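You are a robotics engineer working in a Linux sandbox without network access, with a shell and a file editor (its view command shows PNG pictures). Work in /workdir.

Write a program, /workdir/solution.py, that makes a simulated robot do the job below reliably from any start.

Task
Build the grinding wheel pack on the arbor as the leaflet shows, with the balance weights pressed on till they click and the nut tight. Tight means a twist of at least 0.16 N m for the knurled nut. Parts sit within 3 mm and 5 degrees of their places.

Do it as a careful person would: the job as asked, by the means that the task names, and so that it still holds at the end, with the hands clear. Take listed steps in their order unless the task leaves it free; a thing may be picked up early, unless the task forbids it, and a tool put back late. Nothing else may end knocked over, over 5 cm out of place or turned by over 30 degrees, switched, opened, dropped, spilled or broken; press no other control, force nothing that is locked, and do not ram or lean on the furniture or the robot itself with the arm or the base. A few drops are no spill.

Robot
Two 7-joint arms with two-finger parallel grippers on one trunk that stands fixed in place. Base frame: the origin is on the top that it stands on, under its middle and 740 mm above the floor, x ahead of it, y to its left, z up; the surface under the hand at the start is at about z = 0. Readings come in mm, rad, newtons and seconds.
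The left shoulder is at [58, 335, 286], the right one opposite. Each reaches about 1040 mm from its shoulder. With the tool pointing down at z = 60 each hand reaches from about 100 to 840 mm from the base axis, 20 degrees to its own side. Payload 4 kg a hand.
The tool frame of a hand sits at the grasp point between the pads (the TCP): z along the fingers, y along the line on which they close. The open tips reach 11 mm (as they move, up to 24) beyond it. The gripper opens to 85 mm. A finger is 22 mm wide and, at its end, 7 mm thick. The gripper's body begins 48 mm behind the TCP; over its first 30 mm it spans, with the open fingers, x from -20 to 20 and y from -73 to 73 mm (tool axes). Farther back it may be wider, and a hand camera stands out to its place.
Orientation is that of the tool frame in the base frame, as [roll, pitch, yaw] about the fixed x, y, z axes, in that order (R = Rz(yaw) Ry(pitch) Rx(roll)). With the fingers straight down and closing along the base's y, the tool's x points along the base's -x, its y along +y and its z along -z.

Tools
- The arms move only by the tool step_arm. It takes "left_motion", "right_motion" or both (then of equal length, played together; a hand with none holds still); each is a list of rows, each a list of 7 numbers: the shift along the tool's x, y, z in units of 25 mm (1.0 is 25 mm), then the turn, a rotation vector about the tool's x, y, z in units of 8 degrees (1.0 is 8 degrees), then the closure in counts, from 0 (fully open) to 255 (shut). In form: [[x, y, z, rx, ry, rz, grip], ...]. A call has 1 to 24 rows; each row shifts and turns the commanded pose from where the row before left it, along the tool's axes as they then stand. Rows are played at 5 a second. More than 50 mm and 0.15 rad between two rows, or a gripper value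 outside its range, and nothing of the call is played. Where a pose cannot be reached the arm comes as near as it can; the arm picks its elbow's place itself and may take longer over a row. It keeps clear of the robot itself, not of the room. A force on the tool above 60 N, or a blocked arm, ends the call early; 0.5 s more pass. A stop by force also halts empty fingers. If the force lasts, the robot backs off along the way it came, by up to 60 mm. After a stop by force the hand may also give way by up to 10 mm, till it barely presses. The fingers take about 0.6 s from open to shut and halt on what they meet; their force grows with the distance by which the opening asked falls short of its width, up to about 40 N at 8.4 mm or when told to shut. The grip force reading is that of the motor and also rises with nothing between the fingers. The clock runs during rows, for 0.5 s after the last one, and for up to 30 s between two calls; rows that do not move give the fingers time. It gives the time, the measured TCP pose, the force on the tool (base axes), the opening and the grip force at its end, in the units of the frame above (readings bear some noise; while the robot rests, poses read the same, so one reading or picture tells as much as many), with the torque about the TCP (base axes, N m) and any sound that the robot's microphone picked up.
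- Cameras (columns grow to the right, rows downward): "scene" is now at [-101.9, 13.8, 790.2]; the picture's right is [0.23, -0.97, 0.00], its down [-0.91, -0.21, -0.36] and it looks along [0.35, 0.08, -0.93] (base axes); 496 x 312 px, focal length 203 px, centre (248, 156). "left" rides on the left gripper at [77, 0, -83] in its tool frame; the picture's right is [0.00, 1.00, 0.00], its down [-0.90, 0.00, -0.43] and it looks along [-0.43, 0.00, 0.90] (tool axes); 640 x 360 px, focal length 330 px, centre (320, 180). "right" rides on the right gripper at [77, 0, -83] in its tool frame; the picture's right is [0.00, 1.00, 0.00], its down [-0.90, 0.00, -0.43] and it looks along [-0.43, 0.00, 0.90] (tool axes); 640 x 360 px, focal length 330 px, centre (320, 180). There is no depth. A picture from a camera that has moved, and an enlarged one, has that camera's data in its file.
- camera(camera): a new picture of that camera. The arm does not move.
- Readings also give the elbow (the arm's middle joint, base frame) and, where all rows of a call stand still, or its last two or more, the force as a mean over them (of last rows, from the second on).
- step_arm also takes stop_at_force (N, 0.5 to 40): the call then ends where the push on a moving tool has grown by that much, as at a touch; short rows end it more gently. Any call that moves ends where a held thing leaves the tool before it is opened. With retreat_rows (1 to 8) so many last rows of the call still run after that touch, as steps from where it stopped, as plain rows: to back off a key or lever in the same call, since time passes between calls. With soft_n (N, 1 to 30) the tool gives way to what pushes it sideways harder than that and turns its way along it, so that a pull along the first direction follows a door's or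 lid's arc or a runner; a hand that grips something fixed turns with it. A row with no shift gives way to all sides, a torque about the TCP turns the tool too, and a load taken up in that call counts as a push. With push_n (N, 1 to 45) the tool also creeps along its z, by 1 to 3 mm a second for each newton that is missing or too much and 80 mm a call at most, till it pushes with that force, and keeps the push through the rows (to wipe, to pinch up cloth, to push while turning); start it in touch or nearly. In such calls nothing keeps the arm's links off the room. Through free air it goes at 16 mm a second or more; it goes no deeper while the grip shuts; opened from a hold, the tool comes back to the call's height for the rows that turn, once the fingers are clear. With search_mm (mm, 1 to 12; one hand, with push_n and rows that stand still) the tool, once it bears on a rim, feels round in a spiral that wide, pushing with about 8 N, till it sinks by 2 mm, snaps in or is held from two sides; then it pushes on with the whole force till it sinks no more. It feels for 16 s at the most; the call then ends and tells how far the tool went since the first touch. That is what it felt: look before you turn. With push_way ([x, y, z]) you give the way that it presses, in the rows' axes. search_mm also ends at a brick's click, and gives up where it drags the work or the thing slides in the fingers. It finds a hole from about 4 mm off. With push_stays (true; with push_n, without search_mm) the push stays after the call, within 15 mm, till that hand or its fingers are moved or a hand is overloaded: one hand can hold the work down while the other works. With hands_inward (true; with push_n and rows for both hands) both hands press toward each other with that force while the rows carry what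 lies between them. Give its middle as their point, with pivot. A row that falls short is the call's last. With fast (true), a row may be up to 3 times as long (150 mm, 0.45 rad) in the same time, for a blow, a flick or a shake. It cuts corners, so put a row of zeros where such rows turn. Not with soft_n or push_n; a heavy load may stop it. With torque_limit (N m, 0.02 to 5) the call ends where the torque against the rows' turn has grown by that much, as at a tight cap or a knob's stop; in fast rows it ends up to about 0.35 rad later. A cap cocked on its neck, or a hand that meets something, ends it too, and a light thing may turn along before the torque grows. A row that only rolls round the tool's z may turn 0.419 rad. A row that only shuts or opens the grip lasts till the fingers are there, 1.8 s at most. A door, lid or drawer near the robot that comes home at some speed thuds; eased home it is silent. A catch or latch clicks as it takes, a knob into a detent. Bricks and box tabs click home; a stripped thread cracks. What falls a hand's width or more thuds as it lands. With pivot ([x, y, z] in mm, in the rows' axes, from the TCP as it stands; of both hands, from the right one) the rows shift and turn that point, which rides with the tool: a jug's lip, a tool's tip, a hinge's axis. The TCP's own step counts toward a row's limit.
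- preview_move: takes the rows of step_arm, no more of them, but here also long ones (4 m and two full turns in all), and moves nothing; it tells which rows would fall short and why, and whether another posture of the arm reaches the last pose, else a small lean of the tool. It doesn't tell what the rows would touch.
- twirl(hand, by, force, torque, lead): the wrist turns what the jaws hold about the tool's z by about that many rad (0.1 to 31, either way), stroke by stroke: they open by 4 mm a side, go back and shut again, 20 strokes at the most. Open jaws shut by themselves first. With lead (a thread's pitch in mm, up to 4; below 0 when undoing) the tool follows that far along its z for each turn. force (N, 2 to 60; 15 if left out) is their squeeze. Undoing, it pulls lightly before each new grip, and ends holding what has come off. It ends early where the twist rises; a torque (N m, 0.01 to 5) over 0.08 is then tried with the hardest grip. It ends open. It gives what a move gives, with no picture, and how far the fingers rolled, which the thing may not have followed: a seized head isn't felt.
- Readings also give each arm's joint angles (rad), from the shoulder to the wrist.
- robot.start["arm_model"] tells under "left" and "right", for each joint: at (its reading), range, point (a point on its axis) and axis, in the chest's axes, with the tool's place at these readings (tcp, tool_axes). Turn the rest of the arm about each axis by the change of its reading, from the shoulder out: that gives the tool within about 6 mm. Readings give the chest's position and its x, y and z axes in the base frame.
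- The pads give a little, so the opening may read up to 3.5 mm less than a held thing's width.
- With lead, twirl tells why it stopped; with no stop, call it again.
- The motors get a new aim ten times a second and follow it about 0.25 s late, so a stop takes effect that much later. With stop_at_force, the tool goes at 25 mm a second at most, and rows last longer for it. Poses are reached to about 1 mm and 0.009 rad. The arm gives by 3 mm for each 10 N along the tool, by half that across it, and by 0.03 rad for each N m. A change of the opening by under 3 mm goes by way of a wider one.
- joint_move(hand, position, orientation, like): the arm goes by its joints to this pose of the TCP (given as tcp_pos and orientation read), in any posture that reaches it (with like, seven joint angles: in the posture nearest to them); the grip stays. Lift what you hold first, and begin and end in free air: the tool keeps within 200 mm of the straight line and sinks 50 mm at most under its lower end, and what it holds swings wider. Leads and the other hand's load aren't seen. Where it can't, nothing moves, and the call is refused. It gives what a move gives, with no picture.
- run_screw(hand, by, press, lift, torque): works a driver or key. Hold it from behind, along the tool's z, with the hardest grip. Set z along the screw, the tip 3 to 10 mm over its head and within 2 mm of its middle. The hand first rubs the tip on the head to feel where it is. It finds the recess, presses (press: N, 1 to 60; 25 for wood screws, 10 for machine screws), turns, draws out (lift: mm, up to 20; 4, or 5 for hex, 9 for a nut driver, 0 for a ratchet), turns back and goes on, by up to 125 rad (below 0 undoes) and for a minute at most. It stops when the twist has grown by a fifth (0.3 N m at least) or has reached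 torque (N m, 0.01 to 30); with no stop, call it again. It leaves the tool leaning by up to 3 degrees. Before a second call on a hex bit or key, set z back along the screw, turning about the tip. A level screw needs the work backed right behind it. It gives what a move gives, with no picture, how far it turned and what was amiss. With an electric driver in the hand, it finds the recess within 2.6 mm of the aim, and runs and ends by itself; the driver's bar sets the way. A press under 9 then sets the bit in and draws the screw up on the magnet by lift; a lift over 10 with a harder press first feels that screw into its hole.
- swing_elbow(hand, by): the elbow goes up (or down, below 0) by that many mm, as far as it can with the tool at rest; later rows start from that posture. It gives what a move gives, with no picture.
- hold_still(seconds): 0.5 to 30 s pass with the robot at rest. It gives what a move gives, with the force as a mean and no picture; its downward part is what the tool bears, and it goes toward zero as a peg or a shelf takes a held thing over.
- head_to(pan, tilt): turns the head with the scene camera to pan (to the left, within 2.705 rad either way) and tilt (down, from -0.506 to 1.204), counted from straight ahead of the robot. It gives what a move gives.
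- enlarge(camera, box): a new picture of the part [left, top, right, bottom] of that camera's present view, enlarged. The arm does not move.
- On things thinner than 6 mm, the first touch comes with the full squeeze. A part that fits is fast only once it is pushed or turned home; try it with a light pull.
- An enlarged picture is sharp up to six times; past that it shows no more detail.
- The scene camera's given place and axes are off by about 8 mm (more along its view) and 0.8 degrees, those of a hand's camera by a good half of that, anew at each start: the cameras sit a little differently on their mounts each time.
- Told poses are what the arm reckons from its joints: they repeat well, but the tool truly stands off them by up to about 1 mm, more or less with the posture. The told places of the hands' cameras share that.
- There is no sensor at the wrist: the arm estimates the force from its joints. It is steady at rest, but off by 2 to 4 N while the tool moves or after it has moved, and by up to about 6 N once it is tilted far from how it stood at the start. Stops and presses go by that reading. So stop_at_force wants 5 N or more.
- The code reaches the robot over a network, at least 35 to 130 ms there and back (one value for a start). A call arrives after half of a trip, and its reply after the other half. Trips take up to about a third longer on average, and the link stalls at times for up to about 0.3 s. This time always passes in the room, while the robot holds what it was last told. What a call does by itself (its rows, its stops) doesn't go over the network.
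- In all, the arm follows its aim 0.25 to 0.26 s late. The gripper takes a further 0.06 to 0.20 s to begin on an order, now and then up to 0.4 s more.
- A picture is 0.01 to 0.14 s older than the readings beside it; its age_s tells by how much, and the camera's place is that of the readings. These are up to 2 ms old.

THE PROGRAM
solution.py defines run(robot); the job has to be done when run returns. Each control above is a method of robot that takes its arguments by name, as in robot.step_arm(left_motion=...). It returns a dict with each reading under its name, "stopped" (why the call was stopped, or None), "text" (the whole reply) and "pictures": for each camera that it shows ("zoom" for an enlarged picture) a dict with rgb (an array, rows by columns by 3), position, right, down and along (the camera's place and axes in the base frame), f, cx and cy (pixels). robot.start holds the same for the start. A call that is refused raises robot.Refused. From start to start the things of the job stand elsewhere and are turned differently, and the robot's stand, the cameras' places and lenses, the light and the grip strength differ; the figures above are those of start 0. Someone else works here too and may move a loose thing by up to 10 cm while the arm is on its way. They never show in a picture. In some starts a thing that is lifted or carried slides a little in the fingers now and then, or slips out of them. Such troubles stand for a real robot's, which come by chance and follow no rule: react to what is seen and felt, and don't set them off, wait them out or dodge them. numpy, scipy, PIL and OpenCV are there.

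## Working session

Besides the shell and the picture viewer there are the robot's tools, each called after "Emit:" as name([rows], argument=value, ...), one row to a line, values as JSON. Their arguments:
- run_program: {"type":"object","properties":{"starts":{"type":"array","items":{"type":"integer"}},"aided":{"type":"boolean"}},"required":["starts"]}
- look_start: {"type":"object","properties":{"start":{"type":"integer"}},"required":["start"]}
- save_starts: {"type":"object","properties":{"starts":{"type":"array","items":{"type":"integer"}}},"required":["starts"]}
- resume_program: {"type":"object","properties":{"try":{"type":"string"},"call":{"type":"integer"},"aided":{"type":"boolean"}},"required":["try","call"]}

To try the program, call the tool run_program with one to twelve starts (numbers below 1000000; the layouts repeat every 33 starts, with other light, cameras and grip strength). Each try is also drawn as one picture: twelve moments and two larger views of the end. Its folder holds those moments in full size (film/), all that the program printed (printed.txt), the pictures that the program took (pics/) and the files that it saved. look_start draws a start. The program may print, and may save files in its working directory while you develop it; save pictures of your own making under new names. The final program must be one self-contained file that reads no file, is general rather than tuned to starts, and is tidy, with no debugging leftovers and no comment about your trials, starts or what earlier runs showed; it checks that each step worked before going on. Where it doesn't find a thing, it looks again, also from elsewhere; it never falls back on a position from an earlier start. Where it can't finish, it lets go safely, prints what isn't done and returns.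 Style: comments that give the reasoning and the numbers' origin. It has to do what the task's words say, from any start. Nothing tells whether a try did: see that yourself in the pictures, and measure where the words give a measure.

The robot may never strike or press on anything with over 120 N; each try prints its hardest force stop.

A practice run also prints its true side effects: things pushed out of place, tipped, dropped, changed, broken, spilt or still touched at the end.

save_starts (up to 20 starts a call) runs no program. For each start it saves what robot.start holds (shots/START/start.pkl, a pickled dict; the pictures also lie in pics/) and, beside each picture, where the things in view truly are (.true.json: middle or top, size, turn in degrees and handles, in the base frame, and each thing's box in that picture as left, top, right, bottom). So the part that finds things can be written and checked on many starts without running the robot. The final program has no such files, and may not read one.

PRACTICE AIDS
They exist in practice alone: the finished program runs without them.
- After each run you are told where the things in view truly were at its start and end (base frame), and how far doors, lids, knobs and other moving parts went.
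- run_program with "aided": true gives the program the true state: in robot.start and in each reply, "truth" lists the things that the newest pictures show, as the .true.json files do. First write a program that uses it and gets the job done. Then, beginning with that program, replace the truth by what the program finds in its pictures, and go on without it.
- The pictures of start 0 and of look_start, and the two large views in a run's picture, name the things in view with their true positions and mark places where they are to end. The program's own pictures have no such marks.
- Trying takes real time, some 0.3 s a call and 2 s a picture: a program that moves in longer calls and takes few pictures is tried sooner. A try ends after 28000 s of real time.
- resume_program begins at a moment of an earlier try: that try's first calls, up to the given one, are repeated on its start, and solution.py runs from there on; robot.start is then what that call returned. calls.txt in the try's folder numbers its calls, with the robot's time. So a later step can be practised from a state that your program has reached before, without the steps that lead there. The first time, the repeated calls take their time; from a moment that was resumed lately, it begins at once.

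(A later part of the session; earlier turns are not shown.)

```bash
cd /workdir; grep -n "dropped knurled" runs/045_start226/log.txt; awk '/dropped knurled/{f=1} f' runs/045_start226/log.txt | grep -v '^  #' | head -130 | cut -c1-220
```

```text
774:! dropped knurled nut at [ 470. -109.  117.] share 0.14
! dropped knurled nut at [ 470. -109.  117.] share 0.14
Trouble: the knurled nut slipped out of the fingers.
   pose222 sup 0.44 n 166 knurled nut mid [ 379.11 -118.85   15.  ] floor -0.0 lean 180 head 0 spin -0 from [ 370.36 -120.12   15.  ] reach 20
   pose223 sup 0.35 n 115 knurled nut mid [ 373.93 -118.08   16.1 ] floor 0.0 lean 91 head -20 spin -0 from [ 379.11 -118.85   15.  ] reach 4
   pose224 sup 0.11 n 111 knurled nut mid [ 457.74 -393.58   15.82] floor -0.0 lean 88 head 0 spin 180 from [ 442.93 -389.88   15.  ] reach 20
   pose225 sup 0.21 n 249 knurled nut mid [ 489.84 -404.78   15.85] floor 0.0 lean 90 head -101 spin 0 from [ 474.07 -400.32   15.  ] reach 20
   pose226 sup 0.06 n 77 knurled nut mid [403.02 -85.46  24.8 ] floor 9.0 lean 87 head -141 spin 0 from [403.53 -65.02  24.  ] reach 18
   pose227 sup 0.53 n 115 knurled nut mid [539.37 -52.9   27.91] floor 12.0 lean 90 head 180 spin -0 from [544.71 -47.72  27.  ] reach 27
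   pose228 sup 0.35 n 109 knurled nut mid [537.96 -50.75  27.81] floor 12.0 lean 88 head 0 spin 180 from [539.37 -52.9   27.91] reach 4
   pose229 sup 0.48 n 126 knurled nut mid [539.48   0.77  27.87] floor 12.0 lean 90 head 180 spin -0 from [544.77   6.68  27.  ] reach 27
   pose230 sup 0.38 n 141 knurled nut mid [540.06  -2.53  27.  ] floor 12.0 lean 0 head 0 spin -0 from [539.48   0.77  27.87] reach 4
   pose231 sup 0.44 n 125 knurled nut mid [610.11 -52.3   27.85] floor 12.0 lean 90 head 80 spin -0 from [615.11 -47.79  27.  ] reach 27
   pose232 sup 0.41 n 152 knurled nut mid [555.75 -33.57 133.77] floor 118.0 lean 86 head -179 spin -0 from [579.94 -20.55 133.  ] reach 27
   scan right [579.94 -20.55  -0.  ] [('spacer ri', 404, -65, 12)]
   pose233 sup 0.43 n 167 knurled nut mid [ 379.24 -118.59   15.  ] floor -0.0 lean 180 head 0 spin 0 from [ 370.33 -120.08   15.  ] reach 20
   pose234 sup 0.33 n 166 knurled nut mid [ 379.19 -117.7    15.  ] floor -0.0 lean 180 head 0 spin 0 from [ 379.24 -118.59   15.  ] reach 4
   pose235 sup 0.11 n 102 knurled nut mid [ 461.77 -393.21   15.85] floor -0.0 lean 90 head -0 spin -180 from [ 455.45 -389.34   15.  ] reach 20
   pose236 sup 0.15 n 103 knurled nut mid [ 268.26 -392.99   15.85] floor -0.0 lean 90 head -180 spin 180 from [ 269.17 -386.15   15.  ] reach 20
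   pose237 sup 0.34 n 131 knurled nut mid [ 462.43 -480.38   15.85] floor -0.0 lean 90 head 20 spin 0 from [ 453.32 -474.23   15.  ] reach 20
   pose238 sup 0.05 n 113 knurled nut mid [405.64 -88.88  24.79] floor 9.0 lean 87 head -39 spin -0 from [403.53 -65.02  24.  ] reach 18
   pose239 sup 0.53 n 114 knurled nut mid [536.19 -52.65  27.85] floor 12.0 lean 90 head 179 spin 0 from [544.71 -47.72  27.  ] reach 27
   pose240 sup 0.36 n 114 knurled nut mid [536.13 -53.07  27.85] floor 12.0 lean 90 head 179 spin -0 from [536.19 -52.65  27.85] reach 4
   pose241 sup 0.50 n 123 knurled nut mid [539.17   1.02  27.96] floor 12.0 lean 90 head 180 spin -0 from [544.77   6.68  27.  ] reach 27
   pose242 sup 0.48 n 115 knurled nut mid [538.85   0.8   28.28] floor 12.0 lean 92 head 179 spin -0 from [539.17   1.02  27.96] reach 4
   pose243 sup 0.44 n 137 knurled nut mid [626.66 -25.39  27.81] floor 12.0 lean 88 head 141 spin 180 from [615.11 -47.79  27.  ] reach 27
   pose244 sup 0.40 n 154 knurled nut mid [562.8  -34.24 133.78] floor 118.0 lean 86 head -140 spin 0 from [579.94 -20.55 133.  ] reach 27
   scan right [579.94 -20.55  -0.  ] [('spacer ri', 404, -65, 12)]
   pose245 sup 0.39 n 167 knurled nut mid [ 383.84 -121.12   15.  ] floor -0.0 lean 180 head 0 spin 0 from [ 366.82 -119.28   15.  ] reach 20
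   pose246 sup 0.38 n 100 knurled nut mid [ 381.53 -119.34   16.02] floor 0.0 lean 91 head 60 spin 0 from [ 383.84 -121.12   15.  ] reach 4
   pose247 sup 0.11 n 103 knurled nut mid [ 463.28 -392.68   15.84] floor -0.0 lean 89 head 0 spin 180 from [ 459.06 -392.48   15.  ] reach 20
   pose248 sup 0.08 n 169 knurled nut mid [ 545.86 -396.34   16.05] floor 0.0 lean 91 head -0 spin 180 from [ 553.29 -409.81   15.  ] reach 20
   pose249 sup 0.05 n 253 knurled nut mid [ 521.65 -406.4    16.16] floor 0.0 lean 91 head -60 spin 0 from [ 520.75 -422.04   15.  ] reach 20
   pose250 sup 0.10 n 166 knurled nut mid [ 643.92 -395.84   15.85] floor 0.0 lean 90 head -180 spin -0 from [ 641.95 -397.52   15.  ] reach 20
   pose251 sup 0.11 n 171 knurled nut mid [ 529.51 -428.67   15.79] floor -0.0 lean 87 head 81 spin -0 from [ 521.82 -445.82   15.  ] reach 20
   pose252 sup 0.06 n 148 knurled nut mid [ 591.07 -428.66   15.84] floor 0.0 lean 89 head -40 spin 0 from [ 594.27 -427.82   15.  ] reach 20
   pose253 sup 0.07 n 218 knurled nut mid [ 664.25 -391.1    16.3 ] floor -0.0 lean 92 head -1 spin 0 from [ 677.93 -392.52   15.  ] reach 20
   pose254 sup 0.18 n 103 knurled nut mid [381.8  -50.58  24.81] floor 9.0 lean 88 head 100 spin 0 from [403.53 -65.02  24.  ] reach 18
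   pose255 sup 0.46 n 115 knurled nut mid [533.85 -50.11  27.83] floor 12.0 lean 88 head 180 spin 0 from [544.71 -47.72  27.  ] reach 27
   pose256 sup 0.46 n 109 knurled nut mid [536.15 -50.79  15.84] floor 0.0 lean 89 head 179 spin 0 from [533.85 -50.11  27.83] reach 4
   pose257 sup 0.49 n 121 knurled nut mid [536.15   1.17  27.85] floor 12.0 lean 90 head 179 spin 0 from [544.77   6.68  27.  ] reach 27
   pose258 sup 0.46 n 113 knurled nut mid [534.18   0.6   28.29] floor 12.0 lean 92 head 180 spin -180 from [536.15   1.17  27.85] reach 4
   pose259 sup 0.41 n 97 knurled nut mid [608.99 -51.84  27.85] floor 12.0 lean 90 head 100 spin -0 from [615.11 -47.79  27.  ] reach 27
   pose260 sup 0.42 n 157 knurled nut mid [562.37 -32.7  135.05] floor 118.0 lean 95 head 41 spin 0 from [579.94 -20.55 133.  ] reach 27
   scan right [579.94 -20.55  -0.  ] [('spacer ri', 404, -65, 12)]
   pose261 sup 0.51 n 204 knurled nut mid [ 381.94 -109.47   15.82] floor -0.0 lean 88 head -81 spin 0 from [377.41 -96.09  15.  ] reach 20
   pose262 sup 0.50 n 224 knurled nut mid [ 379.48 -108.85   15.85] floor -0.0 lean 90 head -99 spin -0 from [ 381.94 -109.47   15.82] reach 4
   scan left [579.94 -20.55  -0.  ] [('spacer ri', 404, -65, 12), ('knurled n', 379, -109, 3)]
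   plan right knurled nut mid [ 379.48 -108.85   15.85] floor -0.0 lean 90 head -99 spin -0 tilt 55 cost 3.6 phi 0 rest 0.0 gap 32.0 14.0 
   pose263 sup 0.41 n 135 knurled nut mid [ 377.2  -110.47    9.95] floor -5.9 lean 89 head -120 spin -0 from [ 379.48 -108.85   15.85] reach 34
   pose264 sup 0.57 n 82 knurled nut mid [ 371.59 -113.16    9.93] floor -5.9 lean 88 head 1 spin -0 from [ 377.2  -110.47    9.95] reach 4
   pose265 sup 0.47 n 81 knurled nut mid [ 372.12 -121.29   16.17] floor -0.0 lean 91 head -2 spin 180 from [ 376.03 -120.03   15.  ] reach 20
   pose266 sup 0.49 n 76 knurled nut mid [ 372.08 -121.43   16.1 ] floor 0.0 lean 91 head -3 spin 180 from [ 372.12 -121.29   16.17] reach 4
   scan right [579.94 -20.55  -0.  ] [('spacer ri', 404, -65, 12), ('knurled n', 372, -121, 3)]
   plan right knurled nut mid [ 372.08 -121.43   16.1 ] floor 0.0 lean 91 head -3 spin 180 tilt 90 cost 2.5 phi 0 rest 90 gap 30.0 8.0 
   pose267 sup 0.59 n 119 knurled nut mid [ 374.37 -118.94   16.01] floor 0.0 lean 91 head 81 spin 180 from [ 372.08 -121.43   16.1 ] reach 34
   pose268 sup 0.41 n 119 knurled nut mid [ 374.33 -117.68   15.82] floor -0.0 lean 88 head -100 spin -0 from [ 374.37 -118.94   16.01] reach 4
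   plan right knurled nut mid [ 374.33 -117.68   15.82] floor -0.0 lean 88 head -100 spin -0 tilt 55 cost 3.2 phi 0 rest 0.0 gap 32.0 14.0 
   pose269 sup 0.75 n 80 knurled nut mid [ 371.76 -121.57   10.77] floor -5.0 lean 86 head -0 spin -0 from [ 374.33 -117.68   15.82] reach 34
   pose270 sup 0.51 n 79 knurled nut mid [ 372.48 -121.28   10.66] floor -5.0 lean 83 head -2 spin 0 from [ 371.76 -121.57   10.77] reach 4
   pose271 sup 0.14 n 208 knurled nut mid [ 265.64 -396.72   15.84] floor -0.0 lean 89 head -179 spin -0 from [ 275.86 -386.79   15.  ] reach 20
   pose272 sup 0.08 n 228 knurled nut mid [ 253.75 -393.45   15.  ] floor -0.0 lean 180 head 0 spin -0 from [ 265.78 -405.77   15.  ] reach 20
   pose273 sup 0.61 n 194 knurled nut mid [612.17  68.98  15.84] floor -0.0 lean 89 head 20 spin -0 from [615.47  75.8   15.  ] reach 20
   pose274 sup 0.56 n 202 knurled nut mid [611.06  70.79  15.85] floor -0.0 lean 90 head 41 spin -0 from [612.17  68.98  15.84] reach 4
   scan right [579.94 -20.55  -0.  ] [('spacer ri', 404, -65, 12), ('knurled n', 611, 71, 3)]
   plan left knurled nut mid [611.06  70.79  15.85] floor -0.0 lean 90 head 41 spin -0 tilt 90 cost 3.2 phi 345 rest 90 gap 30.0 8.0 
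   pose275 sup 0.24 n 82 knurled nut mid [610.42  26.92  15.6 ] floor -0.0 lean 82 head -117 spin 180 from [611.06  70.79  15.85] reach 34
   pose276 sup 0.33 n 88 knurled nut mid [549.55 166.28  15.74] floor 0.0 lean 85 head -179 spin 180 from [562.76 143.36  15.  ] reach 20
   pose277 sup 0.44 n 91 knurled nut mid [589.58  -9.81  27.76] floor 12.0 lean 86 head -141 spin 0 from [615.17   6.61  27.  ] reach 27
   pose278 sup 0.38 n 111 knurled nut mid [545.84  14.15  27.84] floor 12.0 lean 90 head 81 spin -0 from [544.77   6.68  27.  ] reach 27
   pose279 sup 0.47 n 120 knurled nut mid [592.17 -32.83  27.85] floor 12.0 lean 90 head 40 spin -0 from [615.11 -47.79  27.  ] reach 27
   pose280 sup 0.37 n 121 knurled nut mid [592.38 -33.02  27.84] floor 12.0 lean 90 head 40 spin -0 from [592.17 -32.83  27.85] reach 4
   pose281 sup 0.34 n 140 knurled nut mid [567.76 -58.72  27.83] floor 12.0 lean 89 head 39 spin 0 from [544.71 -47.72  27.  ] reach 27
   pose282 sup 0.48 n 133 knurled nut mid [586.72   2.64 133.75] floor 118.0 lean 85 head 79 spin 0 from [579.94 -20.55 133.  ] reach 27
   pose283 sup 0.41 n 121 knurled nut mid [590.7    4.9  133.84] floor 118.0 lean 89 head 101 spin 0 from [586.72   2.64 133.75] reach 4
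   scan left [579.94 -20.55  -0.  ] [('spacer ri', 404, -65, 12)]
   pose284 sup 0.38 n 101 knurled nut mid [569.06 157.82  16.95] floor 0.0 lean 94 head -101 spin -0 from [561.96 148.18  15.  ] reach 20
   pose285 sup 0.41 n 115 knurled nut mid [569.12 158.63  16.24] floor 0.0 lean 92 head -101 spin -0 from [569.06 157.82  16.95] reach 4
   pose286 sup 0.45 n 90 knurled nut mid [587.    -7.83  29.4 ] floor 12.0 lean 96 head 41 spin 0 from [615.17   6.61  27.  ] reach 27
   pose287 sup 0.44 n 110 knurled nut mid [566.71  12.98  27.84] floor 12.0 lean 89 head 81 spin -0 from [544.77   6.68  27.  ] reach 27
   pose288 sup 0.36 n 128 knurled nut mid [591.73 -35.1   27.  ] floor 12.0 lean 0 head 0 spin 0 from [615.11 -47.79  27.  ] reach 27
   pose289 sup 0.37 n 137 knurled nut mid [544.76 -42.87  27.85] floor 12.0 lean 90 head -79 spin 0 from [544.71 -47.72  27.  ] reach 27
   pose290 sup 0.45 n 132 knurled nut mid [590.69  -0.02 133.76] floor 118.0 lean 86 head 39 spin 0 from [579.94 -20.55 133.  ] reach 27
   scan left [579.94 -20.55  -0.  ] [('spacer ri', 404, -65, 12)]
   pose291 sup 0.35 n 183 knurled nut mid [  93.64 -327.36   16.1 ] floor -0.0 lean 91 head -19 spin 0 from [ 104.96 -312.21   15.  ] reach 20
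   pose292 sup 0.38 n 95 knurled nut mid [ -33.21 -359.11   16.03] floor 0.0 lean 91 head 2 spin 0 from [ -22.42 -364.72   15.  ] reach 20
   pose293 sup 0.44 n 107 knurled nut mid [ -30.68 -354.54   15.83] floor -0.0 lean 88 head 157 spin 0 from [ -33.21 -359.11   16.03] reach 4
   scan left [579.94 -20.55  -0.  ] [('spacer ri', 404, -65, 12)]
   scan right [579.94 -20.55  -0.  ] [('spacer ri', 404, -65, 12)]
   scan None [579.94 -20.55  -0.  ] [('spacer ri', 404, -65, 12)]
   pose294 sup 0.61 n 100 knurled nut mid [618.87   4.52  27.83] floor 12.0 lean 89 head -80 spin 0 from [615.17   6.61  27.  ] reach 27
   pose295 sup 0.49 n 117 knurled nut mid [614.42   2.31  27.87] floor 12.0 lean 90 head -40 spin 0 from [618.87   4.52  27.83] reach 4
   scan right [579.94 -20.55  -0.  ] [('spacer ri', 404, -65, 12), ('knurled n', 614, 2, 3)]
   plan left knurled nut mid [614.42   2.31  27.87] floor 12.0 lean 90 head -40 spin 0 tilt 90 cost 6.3 phi 345 rest 90 gap 30.0 8.0 
   pose296 sup 0.40 n 94 knurled nut mid [595.35  -4.78  15.  ] floor 0.0 lean 0 head 0 spin -0 from [614.42   2.31  27.87] reach 34
   pose297 sup 0.46 n 136 knurled nut mid [596.5   -5.38   7.5 ] floor -7.5 lean 180 head 0 spin -0 from [595.35  -4.78  15.  ] reach 4
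   pose298 sup 0.42 n 77 knurled nut mid [620.93  10.6   28.25] floor 12.0 lean 92 head -179 spin 0 from [615.17   6.61  27.  ] reach 27
   pose299 sup 0.34 n 133 knurled nut mid [595.14 -14.82  27.  ] floor 12.0 lean 180 head 0 spin -1 from [615.11 -47.79  27.  ] reach 27
   pose300 sup 0.38 n 92 knurled nut mid [559.85  -5.94  27.81] floor 12.0 lean 87 head -60 spin 0 from [544.77   6.68  27.  ] reach 27
   pose301 sup 0.31 n 124 knurled nut mid [566.71 -31.22  29.15] floor 12.0 lean 95 head -143 spin 180 from [544.71 -47.72  27.  ] reach 27
   pose302 sup 0.42 n 86 knurled nut mid [573.08 -29.   134.84] floor 118.0 lean 94 head -0 spin -0 from [579.94 -20.55 133.  ] reach 27
   scan left [579.94 -20.55  -0.  ] [('spacer ri', 404, -65, 12)]
   pose303 sup 0.37 n 86 knurled nut mid [590.91 -12.74  27.  ] floor 12.0 lean 0 head 0 spin -0 from [615.17   6.61  27.  ] reach 27
   pose304 sup 0.40 n 79 knurled nut mid [619.13 -46.77  27.79] floor 12.0 lean 87 head -0 spin 0 from [615.11 -47.79  27.  ] reach 27
   pose305 sup 0.39 n 104 knurled nut mid [533.21  11.7   27.8 ] floor 12.0 lean 87 head -180 spin -0 from [544.77   6.68  27.  ] reach 27
   pose306 sup 0.40 n 109 knurled nut mid [559.11 -29.5   27.82] floor 12.0 lean 88 head -2 spin 0 from [544.71 -47.72  27.  ] reach 27
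   pose307 sup 0.40 n 96 knurled nut mid [558.69 -13.04 133.74] floor 118.0 lean 85 head -180 spin 0 from [579.94 -20.55 133.  ] reach 27
   scan left [579.94 -20.55  -0.  ] [('spacer ri', 404, -65, 12)]
   pose308 sup 0.30 n 184 knurled nut mid [  97.09 -319.13   16.24] floor 0.0 lean 92 head -20 spin -0 from [ 104.18 -305.13   15.  ] reach 20
   scan left [579.94 -20.55  -0.  ] [('spacer ri', 404, -65, 12)]
   pose309 sup 0.05 n 164 knurled nut mid [ 182.52 -694.58   15.84] floor 0.0 lean 90 head 81 spin -0 from [ 185.04 -692.73   15.  ] reach 20
   scan right [579.94 -20.55  -0.  ] [('spacer ri', 404, -65, 12), ('balance w', 572, 63, 12)]
   scan None [579.94 -20.55  -0.  ] [('spacer ri', 404, -65, 12), ('balance w', 572, 63, 12)]
   pose310 sup 0.51 n 115 knurled nut mid [622.89 -38.74  27.84] floor 12.0 lean 89 head -19 spin -0 from [615.11 -47.79  27.  ] reach 27
   pose311 sup 0.46 n 113 knurled nut mid [623.69 -41.92  28.1 ] floor 12.0 lean 91 head 0 spin -0 from [622.89 -38.74  27.84] reach 4
   pose312 sup 0.67 n 116 knurled nut mid [620.96   5.41  27.85] floor 12.0 lean 90 head 0 spin -0 from [615.17   6.61  27.  ] reach 27
   pose313 sup 0.56 n 97 knurled nut mid [618.69   5.68  28.  ] floor 12.0 lean 91 head -80 spin -0 from [620.96   5.41  27.85] reach 4
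   scan right [579.94 -20.55  -0.  ] [('spacer ri', 404, -65, 12), ('balance w', 572, 63, 12), ('knurled n', 619, 6, 3)]
   no plan [('spacer ring mid [403.53 -65.02   4.5 ] floor 0.0 lean 0 head 0 spin 0', 12.0), ('balance weight mid [572.45  62.61   7.  ] floor 0.0 lean 0 head 0 spin 0', 12.0), ('knurled nut mid [618.69   5.68  28.  ] fl
   pose314 sup 0.50 n 77 knurled nut mid [618.56   8.45  27.84] floor 12.0 lean 89 head 0 spin -0 from [618.69   5.68  28.  ] reach 34
   pose315 sup 0.43 n 78 knurled nut mid [618.72   8.53  27.83] floor 12.0 lean 89 head -0 spin 0 from [618.56   8.45  27.84] reach 4
   plan left knurled nut mid [618.72   8.53  27.83] floor 12.0 lean 89 head -0 spin 0 tilt 90 cost 9.1 phi 330 rest 90 gap 30.0 8.0 
   pose316 sup 0.59 n 124 knurled nut mid [583.88  13.18  27.  ] floor 12.0 lean 0 head 0 spin -0 from [618.72   8.53  27.83] reach 34
   pose317 sup 0.48 n 137 knurled nut mid [585.8    4.24  28.08] floor 12.0 lean 91 head 101 spin 180 from [583.88  13.18  27.  ] reach 4
   no plan [('spacer ring mid [403.53 -65.02   4.5 ] floor 0.0 lean 0 head 0 spin 0', 12.0), ('balance weight mid [572.45  62.61   7.  ] floor 0.0 lean 0 head 0 spin 0', 12.0), ('knurled nut mid [585.8    4.24  28.08] fl
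   pose318 sup 0.04 n 26 balance weight mid [579.47  40.91   6.05] floor -0.0 lean 90 head 0 spin -0 from [572.45  62.61   7.  ] reach 18
   no plan [('spacer ring mid [403.53 -65.02   4.5 ] floor 0.0 lean 0 head 0 spin 0', 12.0), ('knurled nut mid [585.8    4.24  28.08] floor 12.0 lean 91 head 101 spin 180', 2.0)]
Trouble: no hand can get at the knurled nut.
   no plan [('spacer ring mid [403.53 -65.02   4.5 ] floor 0.0 lean 0 head 0 spin 0', 12.0), ('knurled nut mid [585.8    4.24  28.08] floor 12.0 lean 91 head 101 spin 180', 3.0)]
   pose319 sup 0.46 n 77 knurled nut mid [619.04  10.86  27.7 ] floor 12.0 lean 84 head -0 spin 180 from [585.8    4.24  28.08] reach 34
   pose320 sup 0.40 n 78 knurled nut mid [618.99  10.83  27.7 ] floor 12.0 lean 84 head 0 spin 180 from [619.04  10.86  27.7 ] reach 4
```

```bash
cd /workdir; cat dev/p3_see.py; cat dev/p4_find.py
```

```text
# ---------------------------------------------------------------------------------------
# Pictures
# ---------------------------------------------------------------------------------------

def lookup(image, pixels):
    """Image values at pixel places (..., 2); a pixel's middle lies at +0.5."""
    flat = (pixels.reshape(-1, 2) - 0.5).astype(np.float32)
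    rows = np.resize(flat, (-(-len(flat) // 1024), 1024, 2))     # remap wants a plain 2-d map
    found = cv2.remap(image, rows, None, cv2.INTER_LINEAR, borderMode=cv2.BORDER_REPLICATE)
    return found.reshape(-1, *image.shape[2:])[:len(flat)].reshape(pixels.shape[:-1] + image.shape[2:])


def log_colour(rgb, damping=12):
    """In log colour, light and colour cast become offsets; the damping hides the grain in the dark."""
    return np.log(rgb + damping)


def edge_field(log, knee=0.025):
    """Edges as cosine and sine of their doubled direction.

    The strength saturates at a step of a few per cent, the knee: a faint outline then
    counts as much as a stark one.
    """
    smooth = cv2.GaussianBlur(log, (0, 0), 0.9)
    dx, dy = cv2.Sobel(smooth, -1, 1, 0) / 8, cv2.Sobel(smooth, -1, 0, 1) / 8
    power = (dx * dx + dy * dy).sum(2) + knee ** 2
    return np.array([(dx * dx - dy * dy).sum(2), (2 * dx * dy).sum(2)]) / power


@dataclass
class View:
    """A picture with its camera; the columns of axes are right, down and along."""
    rgb: np.ndarray
    eye: np.ndarray
    axes: np.ndarray
    f: float
    centre: np.ndarray

    @classmethod
    def of(cls, picture, eye=None, axes=None):
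        if eye is None:
            eye = np.array(picture["position"], float)
            axes = np.column_stack([picture["right"], picture["down"], picture["along"]])
        return cls(np.asarray(picture["rgb"], np.float32), eye, axes, picture["f"],
                   np.array([picture["cx"], picture["cy"]]))

    @property
    def size(self):
        return np.array(self.rgb.shape[1::-1])

    def project(self, points):
        seen = (points - self.eye) @ self.axes
        return self.centre + self.f * seen[..., :2] / np.maximum(seen[..., 2:], 1.0)

    def margin(self, pixels):
        """How far pixel places lie inside the picture's border."""
        return np.minimum(pixels, self.size - pixels).min(-1)

    def slide(self, points, z):
        """Where the lines of sight through the points meet height z."""
        return self.eye + (points - self.eye) * (z - self.eye[2]) / (points[..., 2:] - self.eye[2])


class Plan:
    """Pictures from one viewpoint, redrawn as seen from above on a level plane."""

    def __init__(self, views, middle, half, z, step):
        """The plane lies at height z and reaches half to each side of middle, step mm to a cell."""
        self.view, self.step = views[0], step
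        x, y = (np.arange(-h, h + step / 2, step) for h in np.broadcast_to(half, 2))
        self.points = np.stack(np.broadcast_arrays(middle[0] + x, middle[1] + y[:, None], z), -1)
        rgb = np.zeros(self.points.shape, np.float32)
        best = np.zeros(rgb.shape[:2])
        for view in views:
            pixels = view.project(self.points)
            margin = view.margin(pixels)
            better = margin > best
            if better.any():
                rgb[better] = lookup(view.rgb, pixels[better])
                best[better] = margin[better]
        self.seen = best > 0
        self.log = log_colour(rgb)
        self.cos, self.sin = edge_field(self.log) * self.seen

    def circles(self, radius):
        """For each place, how well edges follow a circle of this radius round it (0 to 1)."""
        n = int(radius / self.step) + 2
        y, x = np.mgrid[-n:n + 1, -n:n + 1] * self.step
        ring = np.exp(-2 * ((np.hypot(x, y) - radius) / self.step) ** 2)
        ring, angle = ring / ring.sum(), 2 * np.arctan2(y, x)
        return (cv2.filter2D(self.cos, -1, ring * np.cos(angle))
                + cv2.filter2D(self.sin, -1, ring * np.sin(angle))).clip(0)

    def peaks(self, score, least, apart):
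        """(score, place) of the local maxima, the best first."""
        tops = (score == ndimage.maximum_filter(score, int(2 * apart / self.step) | 1)) & (score > least)
        return sorted(zip(score[tops], self.points[tops]), key=lambda peak: -peak[0])

    def read(self, image, spots):
        """Values of a map of this plan at these places."""
        return lookup(image, (spots - self.points[0, 0])[..., :2] / self.step + 0.5)

    def ring(self, middle, inner, outer):
        """Log colours on a ring, in 24 directions at 3 radii."""
        spots = middle + level(HEADINGS)[:, None] * np.linspace(inner, outer, 3)[:, None]
        return self.read(self.log, spots).reshape(-1, 3)


def outline(pieces, eye, screens=()):
    """Points and tangents of those edges of (kind, offset) pieces that the eye sees."""
    points, tangents = [], []
    for kind, offset in pieces:
        for radius, z in kind.edges:
            angles = np.linspace(0, 2 * np.pi, int(np.clip(4 * radius, 24, 72)), endpoint=False)
            points.append(offset + radius * level(angles) + z * UP)
            tangents.append(level(angles + np.pi / 2))
        x, y, _ = eye - offset
        for (_, radius, low, high), side in product(kind.solids, (-1, 1)):
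            if np.hypot(x, y) > radius + 15:
                heights = np.arange(low + 1.5, high - 0.5, 1.5)[:, None]
                grazed = level(np.arctan2(y, x) + side * np.arccos(radius / np.hypot(x, y)))
                points.append(offset + radius * grazed + heights * UP)
                tangents.append(np.ones_like(heights) * UP)
    points, tangents = np.vstack(points), np.vstack(tangents)
    rays = eye - points
    flat, rise = rays[:, :2], np.where(abs(rays[:, 2]) < 1e-6, 1e-6, rays[:, 2])
    hidden, skin = np.zeros(len(points), bool), 0.2     # the skin keeps a solid from hiding its own rim
    for kind, offset in [*pieces, *screens]:
        start = points - offset
        nearest = -(start[:, :2] * flat).sum(1) / (flat * flat).sum(1).clip(1e-6)
        for inner, outer, low, high in kind.solids:
            # The stretch of each ray that lies at the solid's height, and its radii there.
            enter, leave = np.sort((np.array([[low + skin], [high - skin]]) - start[:, 2]) / rise, 0).clip(0, 1)
            radii = [np.linalg.norm(start[:, :2] + flat * t[:, None], axis=1)
                     for t in (nearest.clip(enter, leave), enter, leave)]
            hidden |= (leave > enter) & (radii[0] < outer - skin) & (np.maximum(*radii[1:]) > inner + skin)
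    return points[~hidden], tangents[~hidden]


@dataclass
class Fit:
    at: np.ndarray
    axes: np.ndarray
    support: float      # share of the model's edges that the picture shows within a pixel
    length: float = 0.0     # of the model's edges in view, in no set unit

    @property
    def score(self):
        """Compares different models; the fewer edges one has, the more easily it fits by chance."""
        return self.support * self.length ** 0.25


def better_fit(*fits):
    return max(fits, key=lambda found: found.support)


def best_shift(log, pixels, normals, shares, reach, shrink):
    """The pixel shift that lays most model edges on like edges of the shrunken picture."""
    # Shrinking steepens the rims of shadows; the higher knee keeps them from passing for outlines.
    field = edge_field(cv2.resize(log, None, fx=1 / shrink, fy=1 / shrink, interpolation=cv2.INTER_AREA), 0.07)
    n, (height, width) = int(reach / shrink) + 1, field.shape[1:]
    column, row = np.minimum(pixels // shrink, (width - 1, height - 1)).astype(int).T
    doubled, score = 2 * np.arctan2(normals[:, 1], normals[:, 0]), 0
    for plane, weights in zip(field, (np.cos(doubled), np.sin(doubled))):
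        template = np.zeros(plane.shape, np.float32)
        np.add.at(template, (row, column), weights * shares)
        score = score + cv2.matchTemplate(np.pad(plane, n), template, cv2.TM_CCORR)
    return (np.array(np.unravel_index(score.argmax(), score.shape))[::-1] - n) * float(shrink)


def edge_offsets(log, pixels, normals, expected, width):
    """How far along its normal each model edge has an edge of the picture, and how surely."""
    steps = np.arange(-3 * width - 3, 3 * width + 3.1, 0.25)
    offsets = expected[:, None] + steps
    spots = pixels[:, None] + offsets[..., None] * normals[:, None]
    along = (normals[:, ::-1] * (1, -1))[:, None]
    profile = sum(lookup(log, spots + k * along) for k in (-2, -1, 0, 1, 2)) / 5
    slope = np.linalg.norm(ndimage.gaussian_filter1d(profile, 3.0, axis=1, order=1), axis=2) * 4
    crest = (slope > np.roll(slope, 1, 1)) & (slope >= np.roll(slope, -1, 1))
    # A step of 3.5 % a pixel, a few times the grain, counts half, and less the farther off it lies.
    weight = crest * slope ** 2 / (slope ** 2 + 0.035 ** 2) * np.exp(-0.5 * (steps / width) ** 2)
    total = weight.sum(1) + 1e-9
    return (weight * offsets).sum(1) / total, total / (total + 0.15)


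def fit(view, model, at, axes, give, reach):
    """Moves a model till its edges lie on the picture's.

    model(eye) gives edge points and tangents in the model's own frame; give is how far
    it may well be shifted and turned along its axes, reach how far to search across.
    """
    log, give, change = log_colour(view.rgb, 30), np.array(give, float), np.zeros(6)
    per_mm = view.f / np.linalg.norm(at + axes @ model((view.eye - at) @ axes)[0].mean(0) - view.eye)

    def pose(change):
        return at + axes @ (change * give)[:3], axes @ turn((change * give)[3:])

    def draw(change, points):
        origin, rot = pose(change)
        return view.project(origin + points @ rot.T)

    # Coarse to fine, from pixels of some 0.4 mm, about a chamfer's width, down to the picture's own.
    shrink = max(1, round(0.4 * per_mm))
    for stage, width in enumerate((2.0 * shrink, 1.5 * shrink, shrink, 0.7 * shrink + 0.3, 1.0, 0.8, 0.8)):
        origin, rot = pose(change)
        points, tangents = model((view.eye - origin) @ rot)
        inside = view.margin(draw(change, points)) > 3
        if inside.sum() < 20:
            return Fit(at, axes, 0.0)
        points, tangents = points[inside], tangents[inside]
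        pixels = draw(change, points)
        normals = unit(draw(change, points + 0.01 * tangents) - pixels)[:, ::-1] * (1, -1)
        slopes = np.stack([((draw(change + 1e-3 * e, points) - pixels) * normals).sum(1) / 1e-3
                           for e in np.eye(6)], 1)
        # Circles seen edge-on crowd into a line; points within 1.2 mm of each other share one vote.
        shares = 1 / cKDTree(pixels).query_ball_point(pixels, 1.2 * per_mm, return_length=True)
        expected = np.zeros(len(points))
        if stage == 0:
            expected = normals @ best_shift(log, pixels, normals, shares, reach * per_mm, shrink)
        offsets, sure = edge_offsets(log, pixels, normals, expected, width)
        # Neighbouring points share their errors, so each counts as if twice as unsure.
        weighted = slopes.T * sure / (2 * width) ** 2
        change = change + np.linalg.solve(weighted @ slopes + np.eye(6), weighted @ offsets - change)
    return Fit(*pose(change), np.average((sure > 0.6) & (abs(offsets) < 1.0), weights=shares), shares.sum())


# ---------------------------------------------------------------------------------------
# Finding things
# ---------------------------------------------------------------------------------------

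CAMERA_EYE = np.array([77.0, 0.0, -84.0])       # the hand camera's usual place on the tool
CAMERA_AXES = about(1, -25.45 * DEG) @ about(2, 90 * DEG)


def finger_outline(gap):
    """The fingers' outline as their own camera sees it, in the tool frame.

    A pad is 21.9 mm wide and 7.2 mm thick, with corners rounded by 5.3 mm.
    """
    half, corner, thick, tip = 10.94, 5.32, 7.23, 10.25
    points, tangents = [], []
    for side in (-1, 1):
        y, x0, z0 = side * gap / 2, half - corner, tip - corner
        rows = ([((x, y, tip), (1, 0, 0)) for x in np.linspace(-x0, x0, 12)]
                + [((-half, y, z), (0, 0, 1)) for z in np.linspace(z0 - 1, tip - 28, 20)]
                + [((-x0 - corner * np.sin(a), y, z0 + corner * np.cos(a)), (np.cos(a), 0, np.sin(a)))
                   for a in np.linspace(0.2, 1.4, 8)]
                + [((x0 + corner * 0.82, y + side * d, z0 + corner * 0.57), (0, 1, 0))
                   for d in np.linspace(1, thick - 1, 14)]
                + [((half, y + side * thick, z), (0, 0, 1)) for z in np.linspace(z0 - 1, tip - 11, 6)])
        points += [row[0] for row in rows]
        tangents += [row[1] for row in rows]
    return np.array(points), np.array(tangents, float)


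def fit_mount(picture, gap):
    """The camera's true place on the tool, from where the open fingers show in its picture."""
    points, tangents = finger_outline(gap)
    model = ((points - CAMERA_EYE) @ CAMERA_AXES, tangents @ CAMERA_AXES)
    view = View.of(picture, np.zeros(3), np.eye(3))
    # The data sheet's errors, 5 mm and 0.45 degrees, are larger along the view: try many depths.
    best = better_fit(*(fit(view, lambda eye: model, depth * UP, np.eye(3), [3, 3, 6] + [0.0045] * 3, 12.0)
                        for depth in np.arange(-21.0, 22.0, 3.0)))
    axes = CAMERA_AXES @ best.axes.T
    return Fit(CAMERA_EYE - axes @ best.at, axes, best.support)


def tint(log):
    """Log colours as brightness, green over red and blue over red."""
    return log @ np.array([[1 / 3, -1, -1], [1 / 3, 1, 0], [1 / 3, 0, 1]], np.float32)


def table_colour(view):
    """The table's log colour in this camera, from the stretch before the robot's trunk."""
    pixels = view.project(np.array(list(product(range(150, 460, 10), range(-250, 260, 10), [0]))))
    return np.median(lookup(log_colour(view.rgb), pixels[view.margin(pixels) > 0]), axis=0)


def is_table(log, table):
    """Shade and sheen change the table's brightness by up to a factor of two, its hue by a tenth."""
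    return (abs(tint(log - table) - (-0.1, 0, 0)) < (0.65, 0.07, 0.14)).all(-1)


def find_plate(plan, table):
    """The arbor's foot and the heading of a long side of its plate (either one)."""
    small = tint(cv2.resize(plan.log, None, fx=0.25, fy=0.25, interpolation=cv2.INTER_AREA) - table)
    bare = is_table(plan.log, table).astype(np.float32)
    bare = cv2.resize(bare, small.shape[1::-1], interpolation=cv2.INTER_AREA)
    # Coarsely: a dark grey patch as wide as the plate, with table all round beyond its corners.
    y, x = np.mgrid[-24:25, -24:25] * 4 * plan.step
    inside, outside = np.hypot(x, y) < 46, abs(np.hypot(x, y) - 84) < 10
    dark = ((abs(small[..., 0] + 1.0) < 0.8) & (small[..., 2] > 0.15)).astype(np.float32)
    patch = cv2.filter2D(dark, -1, inside / inside.sum()) * cv2.filter2D(bare, -1, outside / outside.sum())
    tops = np.argwhere((patch == ndimage.maximum_filter(patch, 25)) & (patch > 0.15))
    tops = sorted(tops, key=lambda top: -patch[tuple(top)])[:4]
    # Finely: the plate's straight edges and its four screws, at any turn.
    screws = plan.circles(SCREW.radius)
    along = np.linspace(-0.42, 0.42, 16)[:, None]
    sides = np.array([(side / 2 * np.eye(3)[i] + along * np.eye(3)[1 - i]) * PLATE
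                      for i in (0, 1) for side in (-1, 1)])
    shifts = np.array(list(product(np.arange(-16, 17, 1.5), np.arange(-16, 17, 1.5), [0])))
    best = (0.0, None, None)
    for (row, column), heading in product(tops, np.arange(0, 180, 3) * DEG):
        middles = plan.points[4 * row, 4 * column] + shifts
        rot = about(2, heading).T
        spots = middles[:, None, None] + sides @ rot
        across = (np.cos(2 * heading) * plan.read(plan.cos, spots)
                  + np.sin(2 * heading) * plan.read(plan.sin, spots))
        heads = plan.read(screws, middles[:, None] + SCREWS @ rot)
        score = (across.mean(2) @ [1, 1, -1, -1] / 4 + heads.mean(1)) / 2
        best = max(best, (score.max(), middles[score.argmax()], heading), key=lambda entry: entry[0])
    if best[0] < 0.45:      # about half of its edges have to show
        return None
    return plan.view.slide(best[1], PLATE[2]) * (1, 1, 0), best[2]


def find_leaflet(view, table, arbor):
    """The leaflet's x, y and heading: white paper with the dark "from above" panel on it."""
    def on_face(us, ss):
        """u runs to the reader's right from the middle, s up the face, which leans by 30 degrees."""
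        return np.array([(-LEAFLET[1] / 2 + s / 2, -u, 4 + s * 0.866) for u, s in product(us, ss)])

    # Where the print has what, in mm on the card.
    spread = np.linspace(-195, 195, 14)
    groups = (on_face([118, 185], [22, 47, 72]), on_face([95, 202], [20, 47, 75]),      # panel, beside it
              on_face(spread[:10], [9]), on_face([-200, 200], [40, 90]),                # foot and sides
              np.array([(-LEAFLET[1] / 2 - 12, u, 0) for u in spread]),                 # table before it
              on_face([50], [229]), on_face([-151], [141]), on_face([150], [141]))      # wheels, flange
    colours = tint(cv2.GaussianBlur(log_colour(view.rgb), (0, 0), 0.8) - table)

    def score(places):
        """Each cue is clipped so that none decides alone; together they make about 2 at best."""
        rot = np.swapaxes(about(2, places[:, 2]), 1, 2)
        panel, beside, foot, sides, before, green, pink, blue = (
            lookup(colours, view.project((places * (1, 1, 0))[:, None] + group @ rot)) for group in groups)
        paper = np.concatenate([beside, foot, sides], 1)
        white = np.minimum(paper[..., 0] + 0.1, paper[..., 2] * 1.5).clip(-0.3, 0.35).mean(1)
        hues = (green[:, 0, 1] - pink[:, 0, 1]).clip(0, 0.4) + (blue[:, 0, 2] - 0.3).clip(0, 0.4)
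        return (3 * white - panel[..., 0].clip(-0.7, 0.3).mean(1) + 0.5 * hues
                - 3 * abs(before[..., 2]).clip(0, 0.3).mean(1))

    # It stands within sight of the arbor and faces it, more or less.
    grid = np.mgrid[-420:421:12, -420:421:12, -36:37:6].reshape(3, -1).T * (1, 1, DEG)
    grid = grid[abs(np.hypot(grid[:, 0], grid[:, 1]) - 310) < 110]
    grid += np.column_stack([np.full((len(grid), 2), arbor[:2]), np.arctan2(grid[:, 1], grid[:, 0])])
    best = grid[score(grid).argmax()]
    grid = best + np.mgrid[-15:16:2.5, -15:16:2.5, -8:9].reshape(3, -1).T * (1, 1, DEG)
    scores = score(grid)
    return tuple(grid[scores > scores.max() - 0.05].mean(0)) if scores.max() > 1.0 else None


def by_colour(shape, face):
    """The kind of a part of that shape whose face has this tint against the table, or None.

    The limits lie about midway between the tints of the kinds.  The table is beige, so
    against it steel looks blue and only the brass of a weight looks yellow.
    """
    bright, green, blue = face
    if shape is GREEN:      # the wheels and the balance flange are of one size
        rules = ((BLUE, blue > 0.55 and blue - green > 0.25), (GREEN, green > 0.22),
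                 (PINK, green < -0.14), (CREAM, bright > 0.1 and blue > -0.15))
        return next((kind for kind, holds in rules if holds), None)
    grey = abs(green - 0.08) < 0.17 and -0.15 < blue < 0.8      # a glare is clipped and loses its hue
    holds = {BACK: grey and bright < -0.3, SPACER: grey and bright > -0.45, NUT: grey, WEIGHT: blue < -0.15}
    return shape if holds[shape] else None


def find_parts(plan, table):
    """The parts that stand upright on the table in this plan."""
    # The radii of rim and bore, midway on their chamfers, and the least share of both that has to
    # show; that is higher for the shapes that colour does not tell apart.
    shapes = ((GREEN, 28.7, 8.8, 0.45), (BACK, 21.7, 8.8, 0.5), (SPACER, 17.7, 8.8, 0.6),
              (NUT, 15.7, 6.8, 0.6), (WEIGHT, 5.8, 3.0, 0.45))
    found = []
    for shape, outer, bore, least in shapes:
        # The top face is nearer to the camera than the plan's plane, so it looks larger.
        scale = (plan.view.eye[2] - plan.points[0, 0, 2]) / (plan.view.eye[2] - shape.height)
        outer, bore = outer * scale, bore * scale
        for score, place in plan.peaks(np.sqrt(plan.circles(outer) * plan.circles(bore)), least, outer):
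            round_it = plan.ring(place, outer + 8, outer + 16)
            bare = is_table(round_it, table)
            if bare.mean() < 0.4:
                continue
            ground = np.median(round_it[bare], axis=0)
            # A wheel shows its colour only outside its label.
            rim = bore + (outer - bore) * np.array([0.65, 0.85] if shape is GREEN else [0.3, 0.8])
            face, hole = (tint(np.median(plan.ring(place, *radii), axis=0) - ground)
                          for radii in (rim, (0, bore / 2)))
            kind = by_colour(shape, face)
            if kind is None or (kind is WEIGHT and hole[0] > -0.4):
                continue
            # A wheel's label passes for a small ring too; the nut's deep bore is darker than a ring's.
            score += 0.2 if shape is GREEN else 0.1 * np.clip(-hole[0] - 0.7, -1, 1) if kind is NUT else 0
            found.append((score, Thing(kind, plan.view.slide(place, kind.height) * (1, 1, 0))))
    parts = []
    for _, thing in sorted(found, key=lambda entry: -entry[0]):
        if not any(thing.overlaps(other, 8) for other in parts):
            parts.append(thing)
    return parts


def odd_patches(plan, table, hulls):
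    """(area, place) of each patch that is neither table nor one of the known hulls."""
    odd = (plan.seen & ~is_table(plan.log, table)).astype(np.uint8)
    odd = cv2.morphologyEx(odd, cv2.MORPH_CLOSE, np.ones((3, 3)))
    corner = plan.points[0, 0]
    for hull in hulls:
        shape = cv2.convexHull(((plan.view.slide(hull, corner[2]) - corner)[:, :2] / plan.step).astype(np.int32))
        cv2.fillConvexPoly(odd, shape, 0)
        cv2.polylines(odd, [shape], True, 0, 8)
    odd = cv2.morphologyEx(odd, cv2.MORPH_OPEN, np.ones((4, 4)))    # no part is thinner than that
    _, _, stats, middles = cv2.connectedComponentsWithStats(odd)
    return [(area * plan.step ** 2, corner + np.append(middle * plan.step, 0))
            for area, middle in zip(stats[1:, cv2.CC_STAT_AREA], middles[1:])]


def fit_thing(view, thing, give, reach):
    """The part as fitted, and the fit; give counts along and about the base axes, through its middle."""
    pieces, foot = thing.pieces(), thing.at - thing.middle

    def model(eye):
        points, tangents = outline(pieces, (eye - foot) @ thing.axes)
        return foot + points @ thing.axes.T, tangents @ thing.axes.T

    found = fit(view, model, thing.middle, np.eye(3), give, reach)
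    return replace(thing, at=found.at + found.axes @ foot, axes=found.axes @ thing.axes), found


def find_pins(view, flange):
    """The heading, in the balance flange's own axes, at which its pins show best."""
    own = replace(view, eye=(view.eye - flange.at) @ flange.axes, axes=flange.axes.T @ view.axes)
    plan, angles = Plan([own], (0, 0), 30, BLUE.height + PIN.height, 0.25), np.arange(360) * DEG
    ends = plan.read(sum(plan.circles(radius) for radius, _ in PIN.edges), PIN_CIRCLE * level(angles))
    return angles[ends.reshape(3, 120).sum(0).argmax()]


def settle(thing):
    """A part in its plainest form: the right way up if either will do, and square if nearly so."""
    if thing.either_way and thing.axes[2, 2] < 0:
        thing = thing.flipped()
    lean, heading = thing.lean, heading_of(thing.axes[:, 2])
    # One that leans on the lowest neighbour, a 9 mm ring, rises by twice this much across its width.
    if 2 * thing.kind.radius * np.sin(lean) < 4.5:
        lean, heading = np.pi * (lean > np.pi / 2), 0.0
    plain = thing.laid(np.zeros(3), lean, heading)
    plain.spin = thing.spin_in(plain.axes)
    plain.at += thing.middle - plain.middle
    return plain


def has_colour(view, thing, table):
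    """Whether the part has the colour of its kind; the steel parts differ in shape alone."""
    middle = view.project(thing.middle)
    border = cv2.convexHull(view.project(thing.hull).astype(np.float32))[:, 0]
    rings = middle + (border - middle) * np.linspace(0.35, 0.95, 9)[:, None, None]
    colours = tint(lookup(log_colour(view.rgb), rings) - table)
    if thing.kind is WEIGHT:    # a glare bleaches its face, but not its chamfers and its side
        return np.mean(colours[..., 2] < -0.25) > 0.15
    # An enlarged picture has its own exposure, so brightness gets the benefit of the doubt.
    face = np.median(colours[5:], axis=(0, 1)) + (0.5, 0, 0)
    return thing.kind.radius <= BACK.radius or by_colour(GREEN, face) is thing.kind


def find_pose(view, guess, reach):
    """The part as it rests near the guess, and its fit; one that has fallen may lie any way."""
    kind, spot = guess.kind, np.append(guess.middle[:2], guess.floor)
    give = [reach, reach, 3, 0.15, 0.15, 0.15]
    # Its distance comes from its size alone, which is good to some 0.15 mm on the radius.
    leeway = 4 + 0.15 * np.linalg.norm(guess.middle - view.eye) / kind.radius

    def best(things, give, reach):
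        """The best fit that isn't sunk in the table."""
        return max((fit_thing(view, thing, give, reach) for thing in things),
                   key=lambda entry: (entry[0].floor > -leeway, entry[1].score))

    # The flange's pins would multiply the poses to try, so its body is fitted first.
    body = replace(guess, kind=replace(kind, pins=False))
    thing, found = best([body], give, reach)
    if found.support < 0.75:    # a right guess shows more of its edges than that
        leans = (25, 55, 90) if kind.radius > kind.height else (90,)
        poses = [(0, 0), (180, 0), *product(leans, range(0, 360, 20))]
        thing, found = best([body, *(body.laid(spot, *np.radians(pose)) for pose in poses)], give, reach)
    thing.kind = kind
    if kind.two_way:
        tries = [thing if thing.axes[:, 2] @ guess.axes[:, 2] > 0 else thing.flipped()]
    else:
        tries = [replace(end, spin=find_pins(view, end)) if kind.pins else end for end in (thing, thing.flipped())]
    # A long search treats the shape as flat, so a short one from its result has to follow.
    thing, found = best(tries, [2, 2, 3, 0.05, 0.05, 0.1], 1.0)
    # Within the leeway, it is taken to rest on the table or on what the guess rested on.
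    thing = settle(thing)
    rests = [view.slide(thing.middle, thing.middle[2] - thing.floor + z) for z in (0.0, spot[2])]
    shift = min(rests - thing.middle, key=np.linalg.norm)
    if np.linalg.norm(shift) < leeway:
        thing.at += shift
    return thing, found
```

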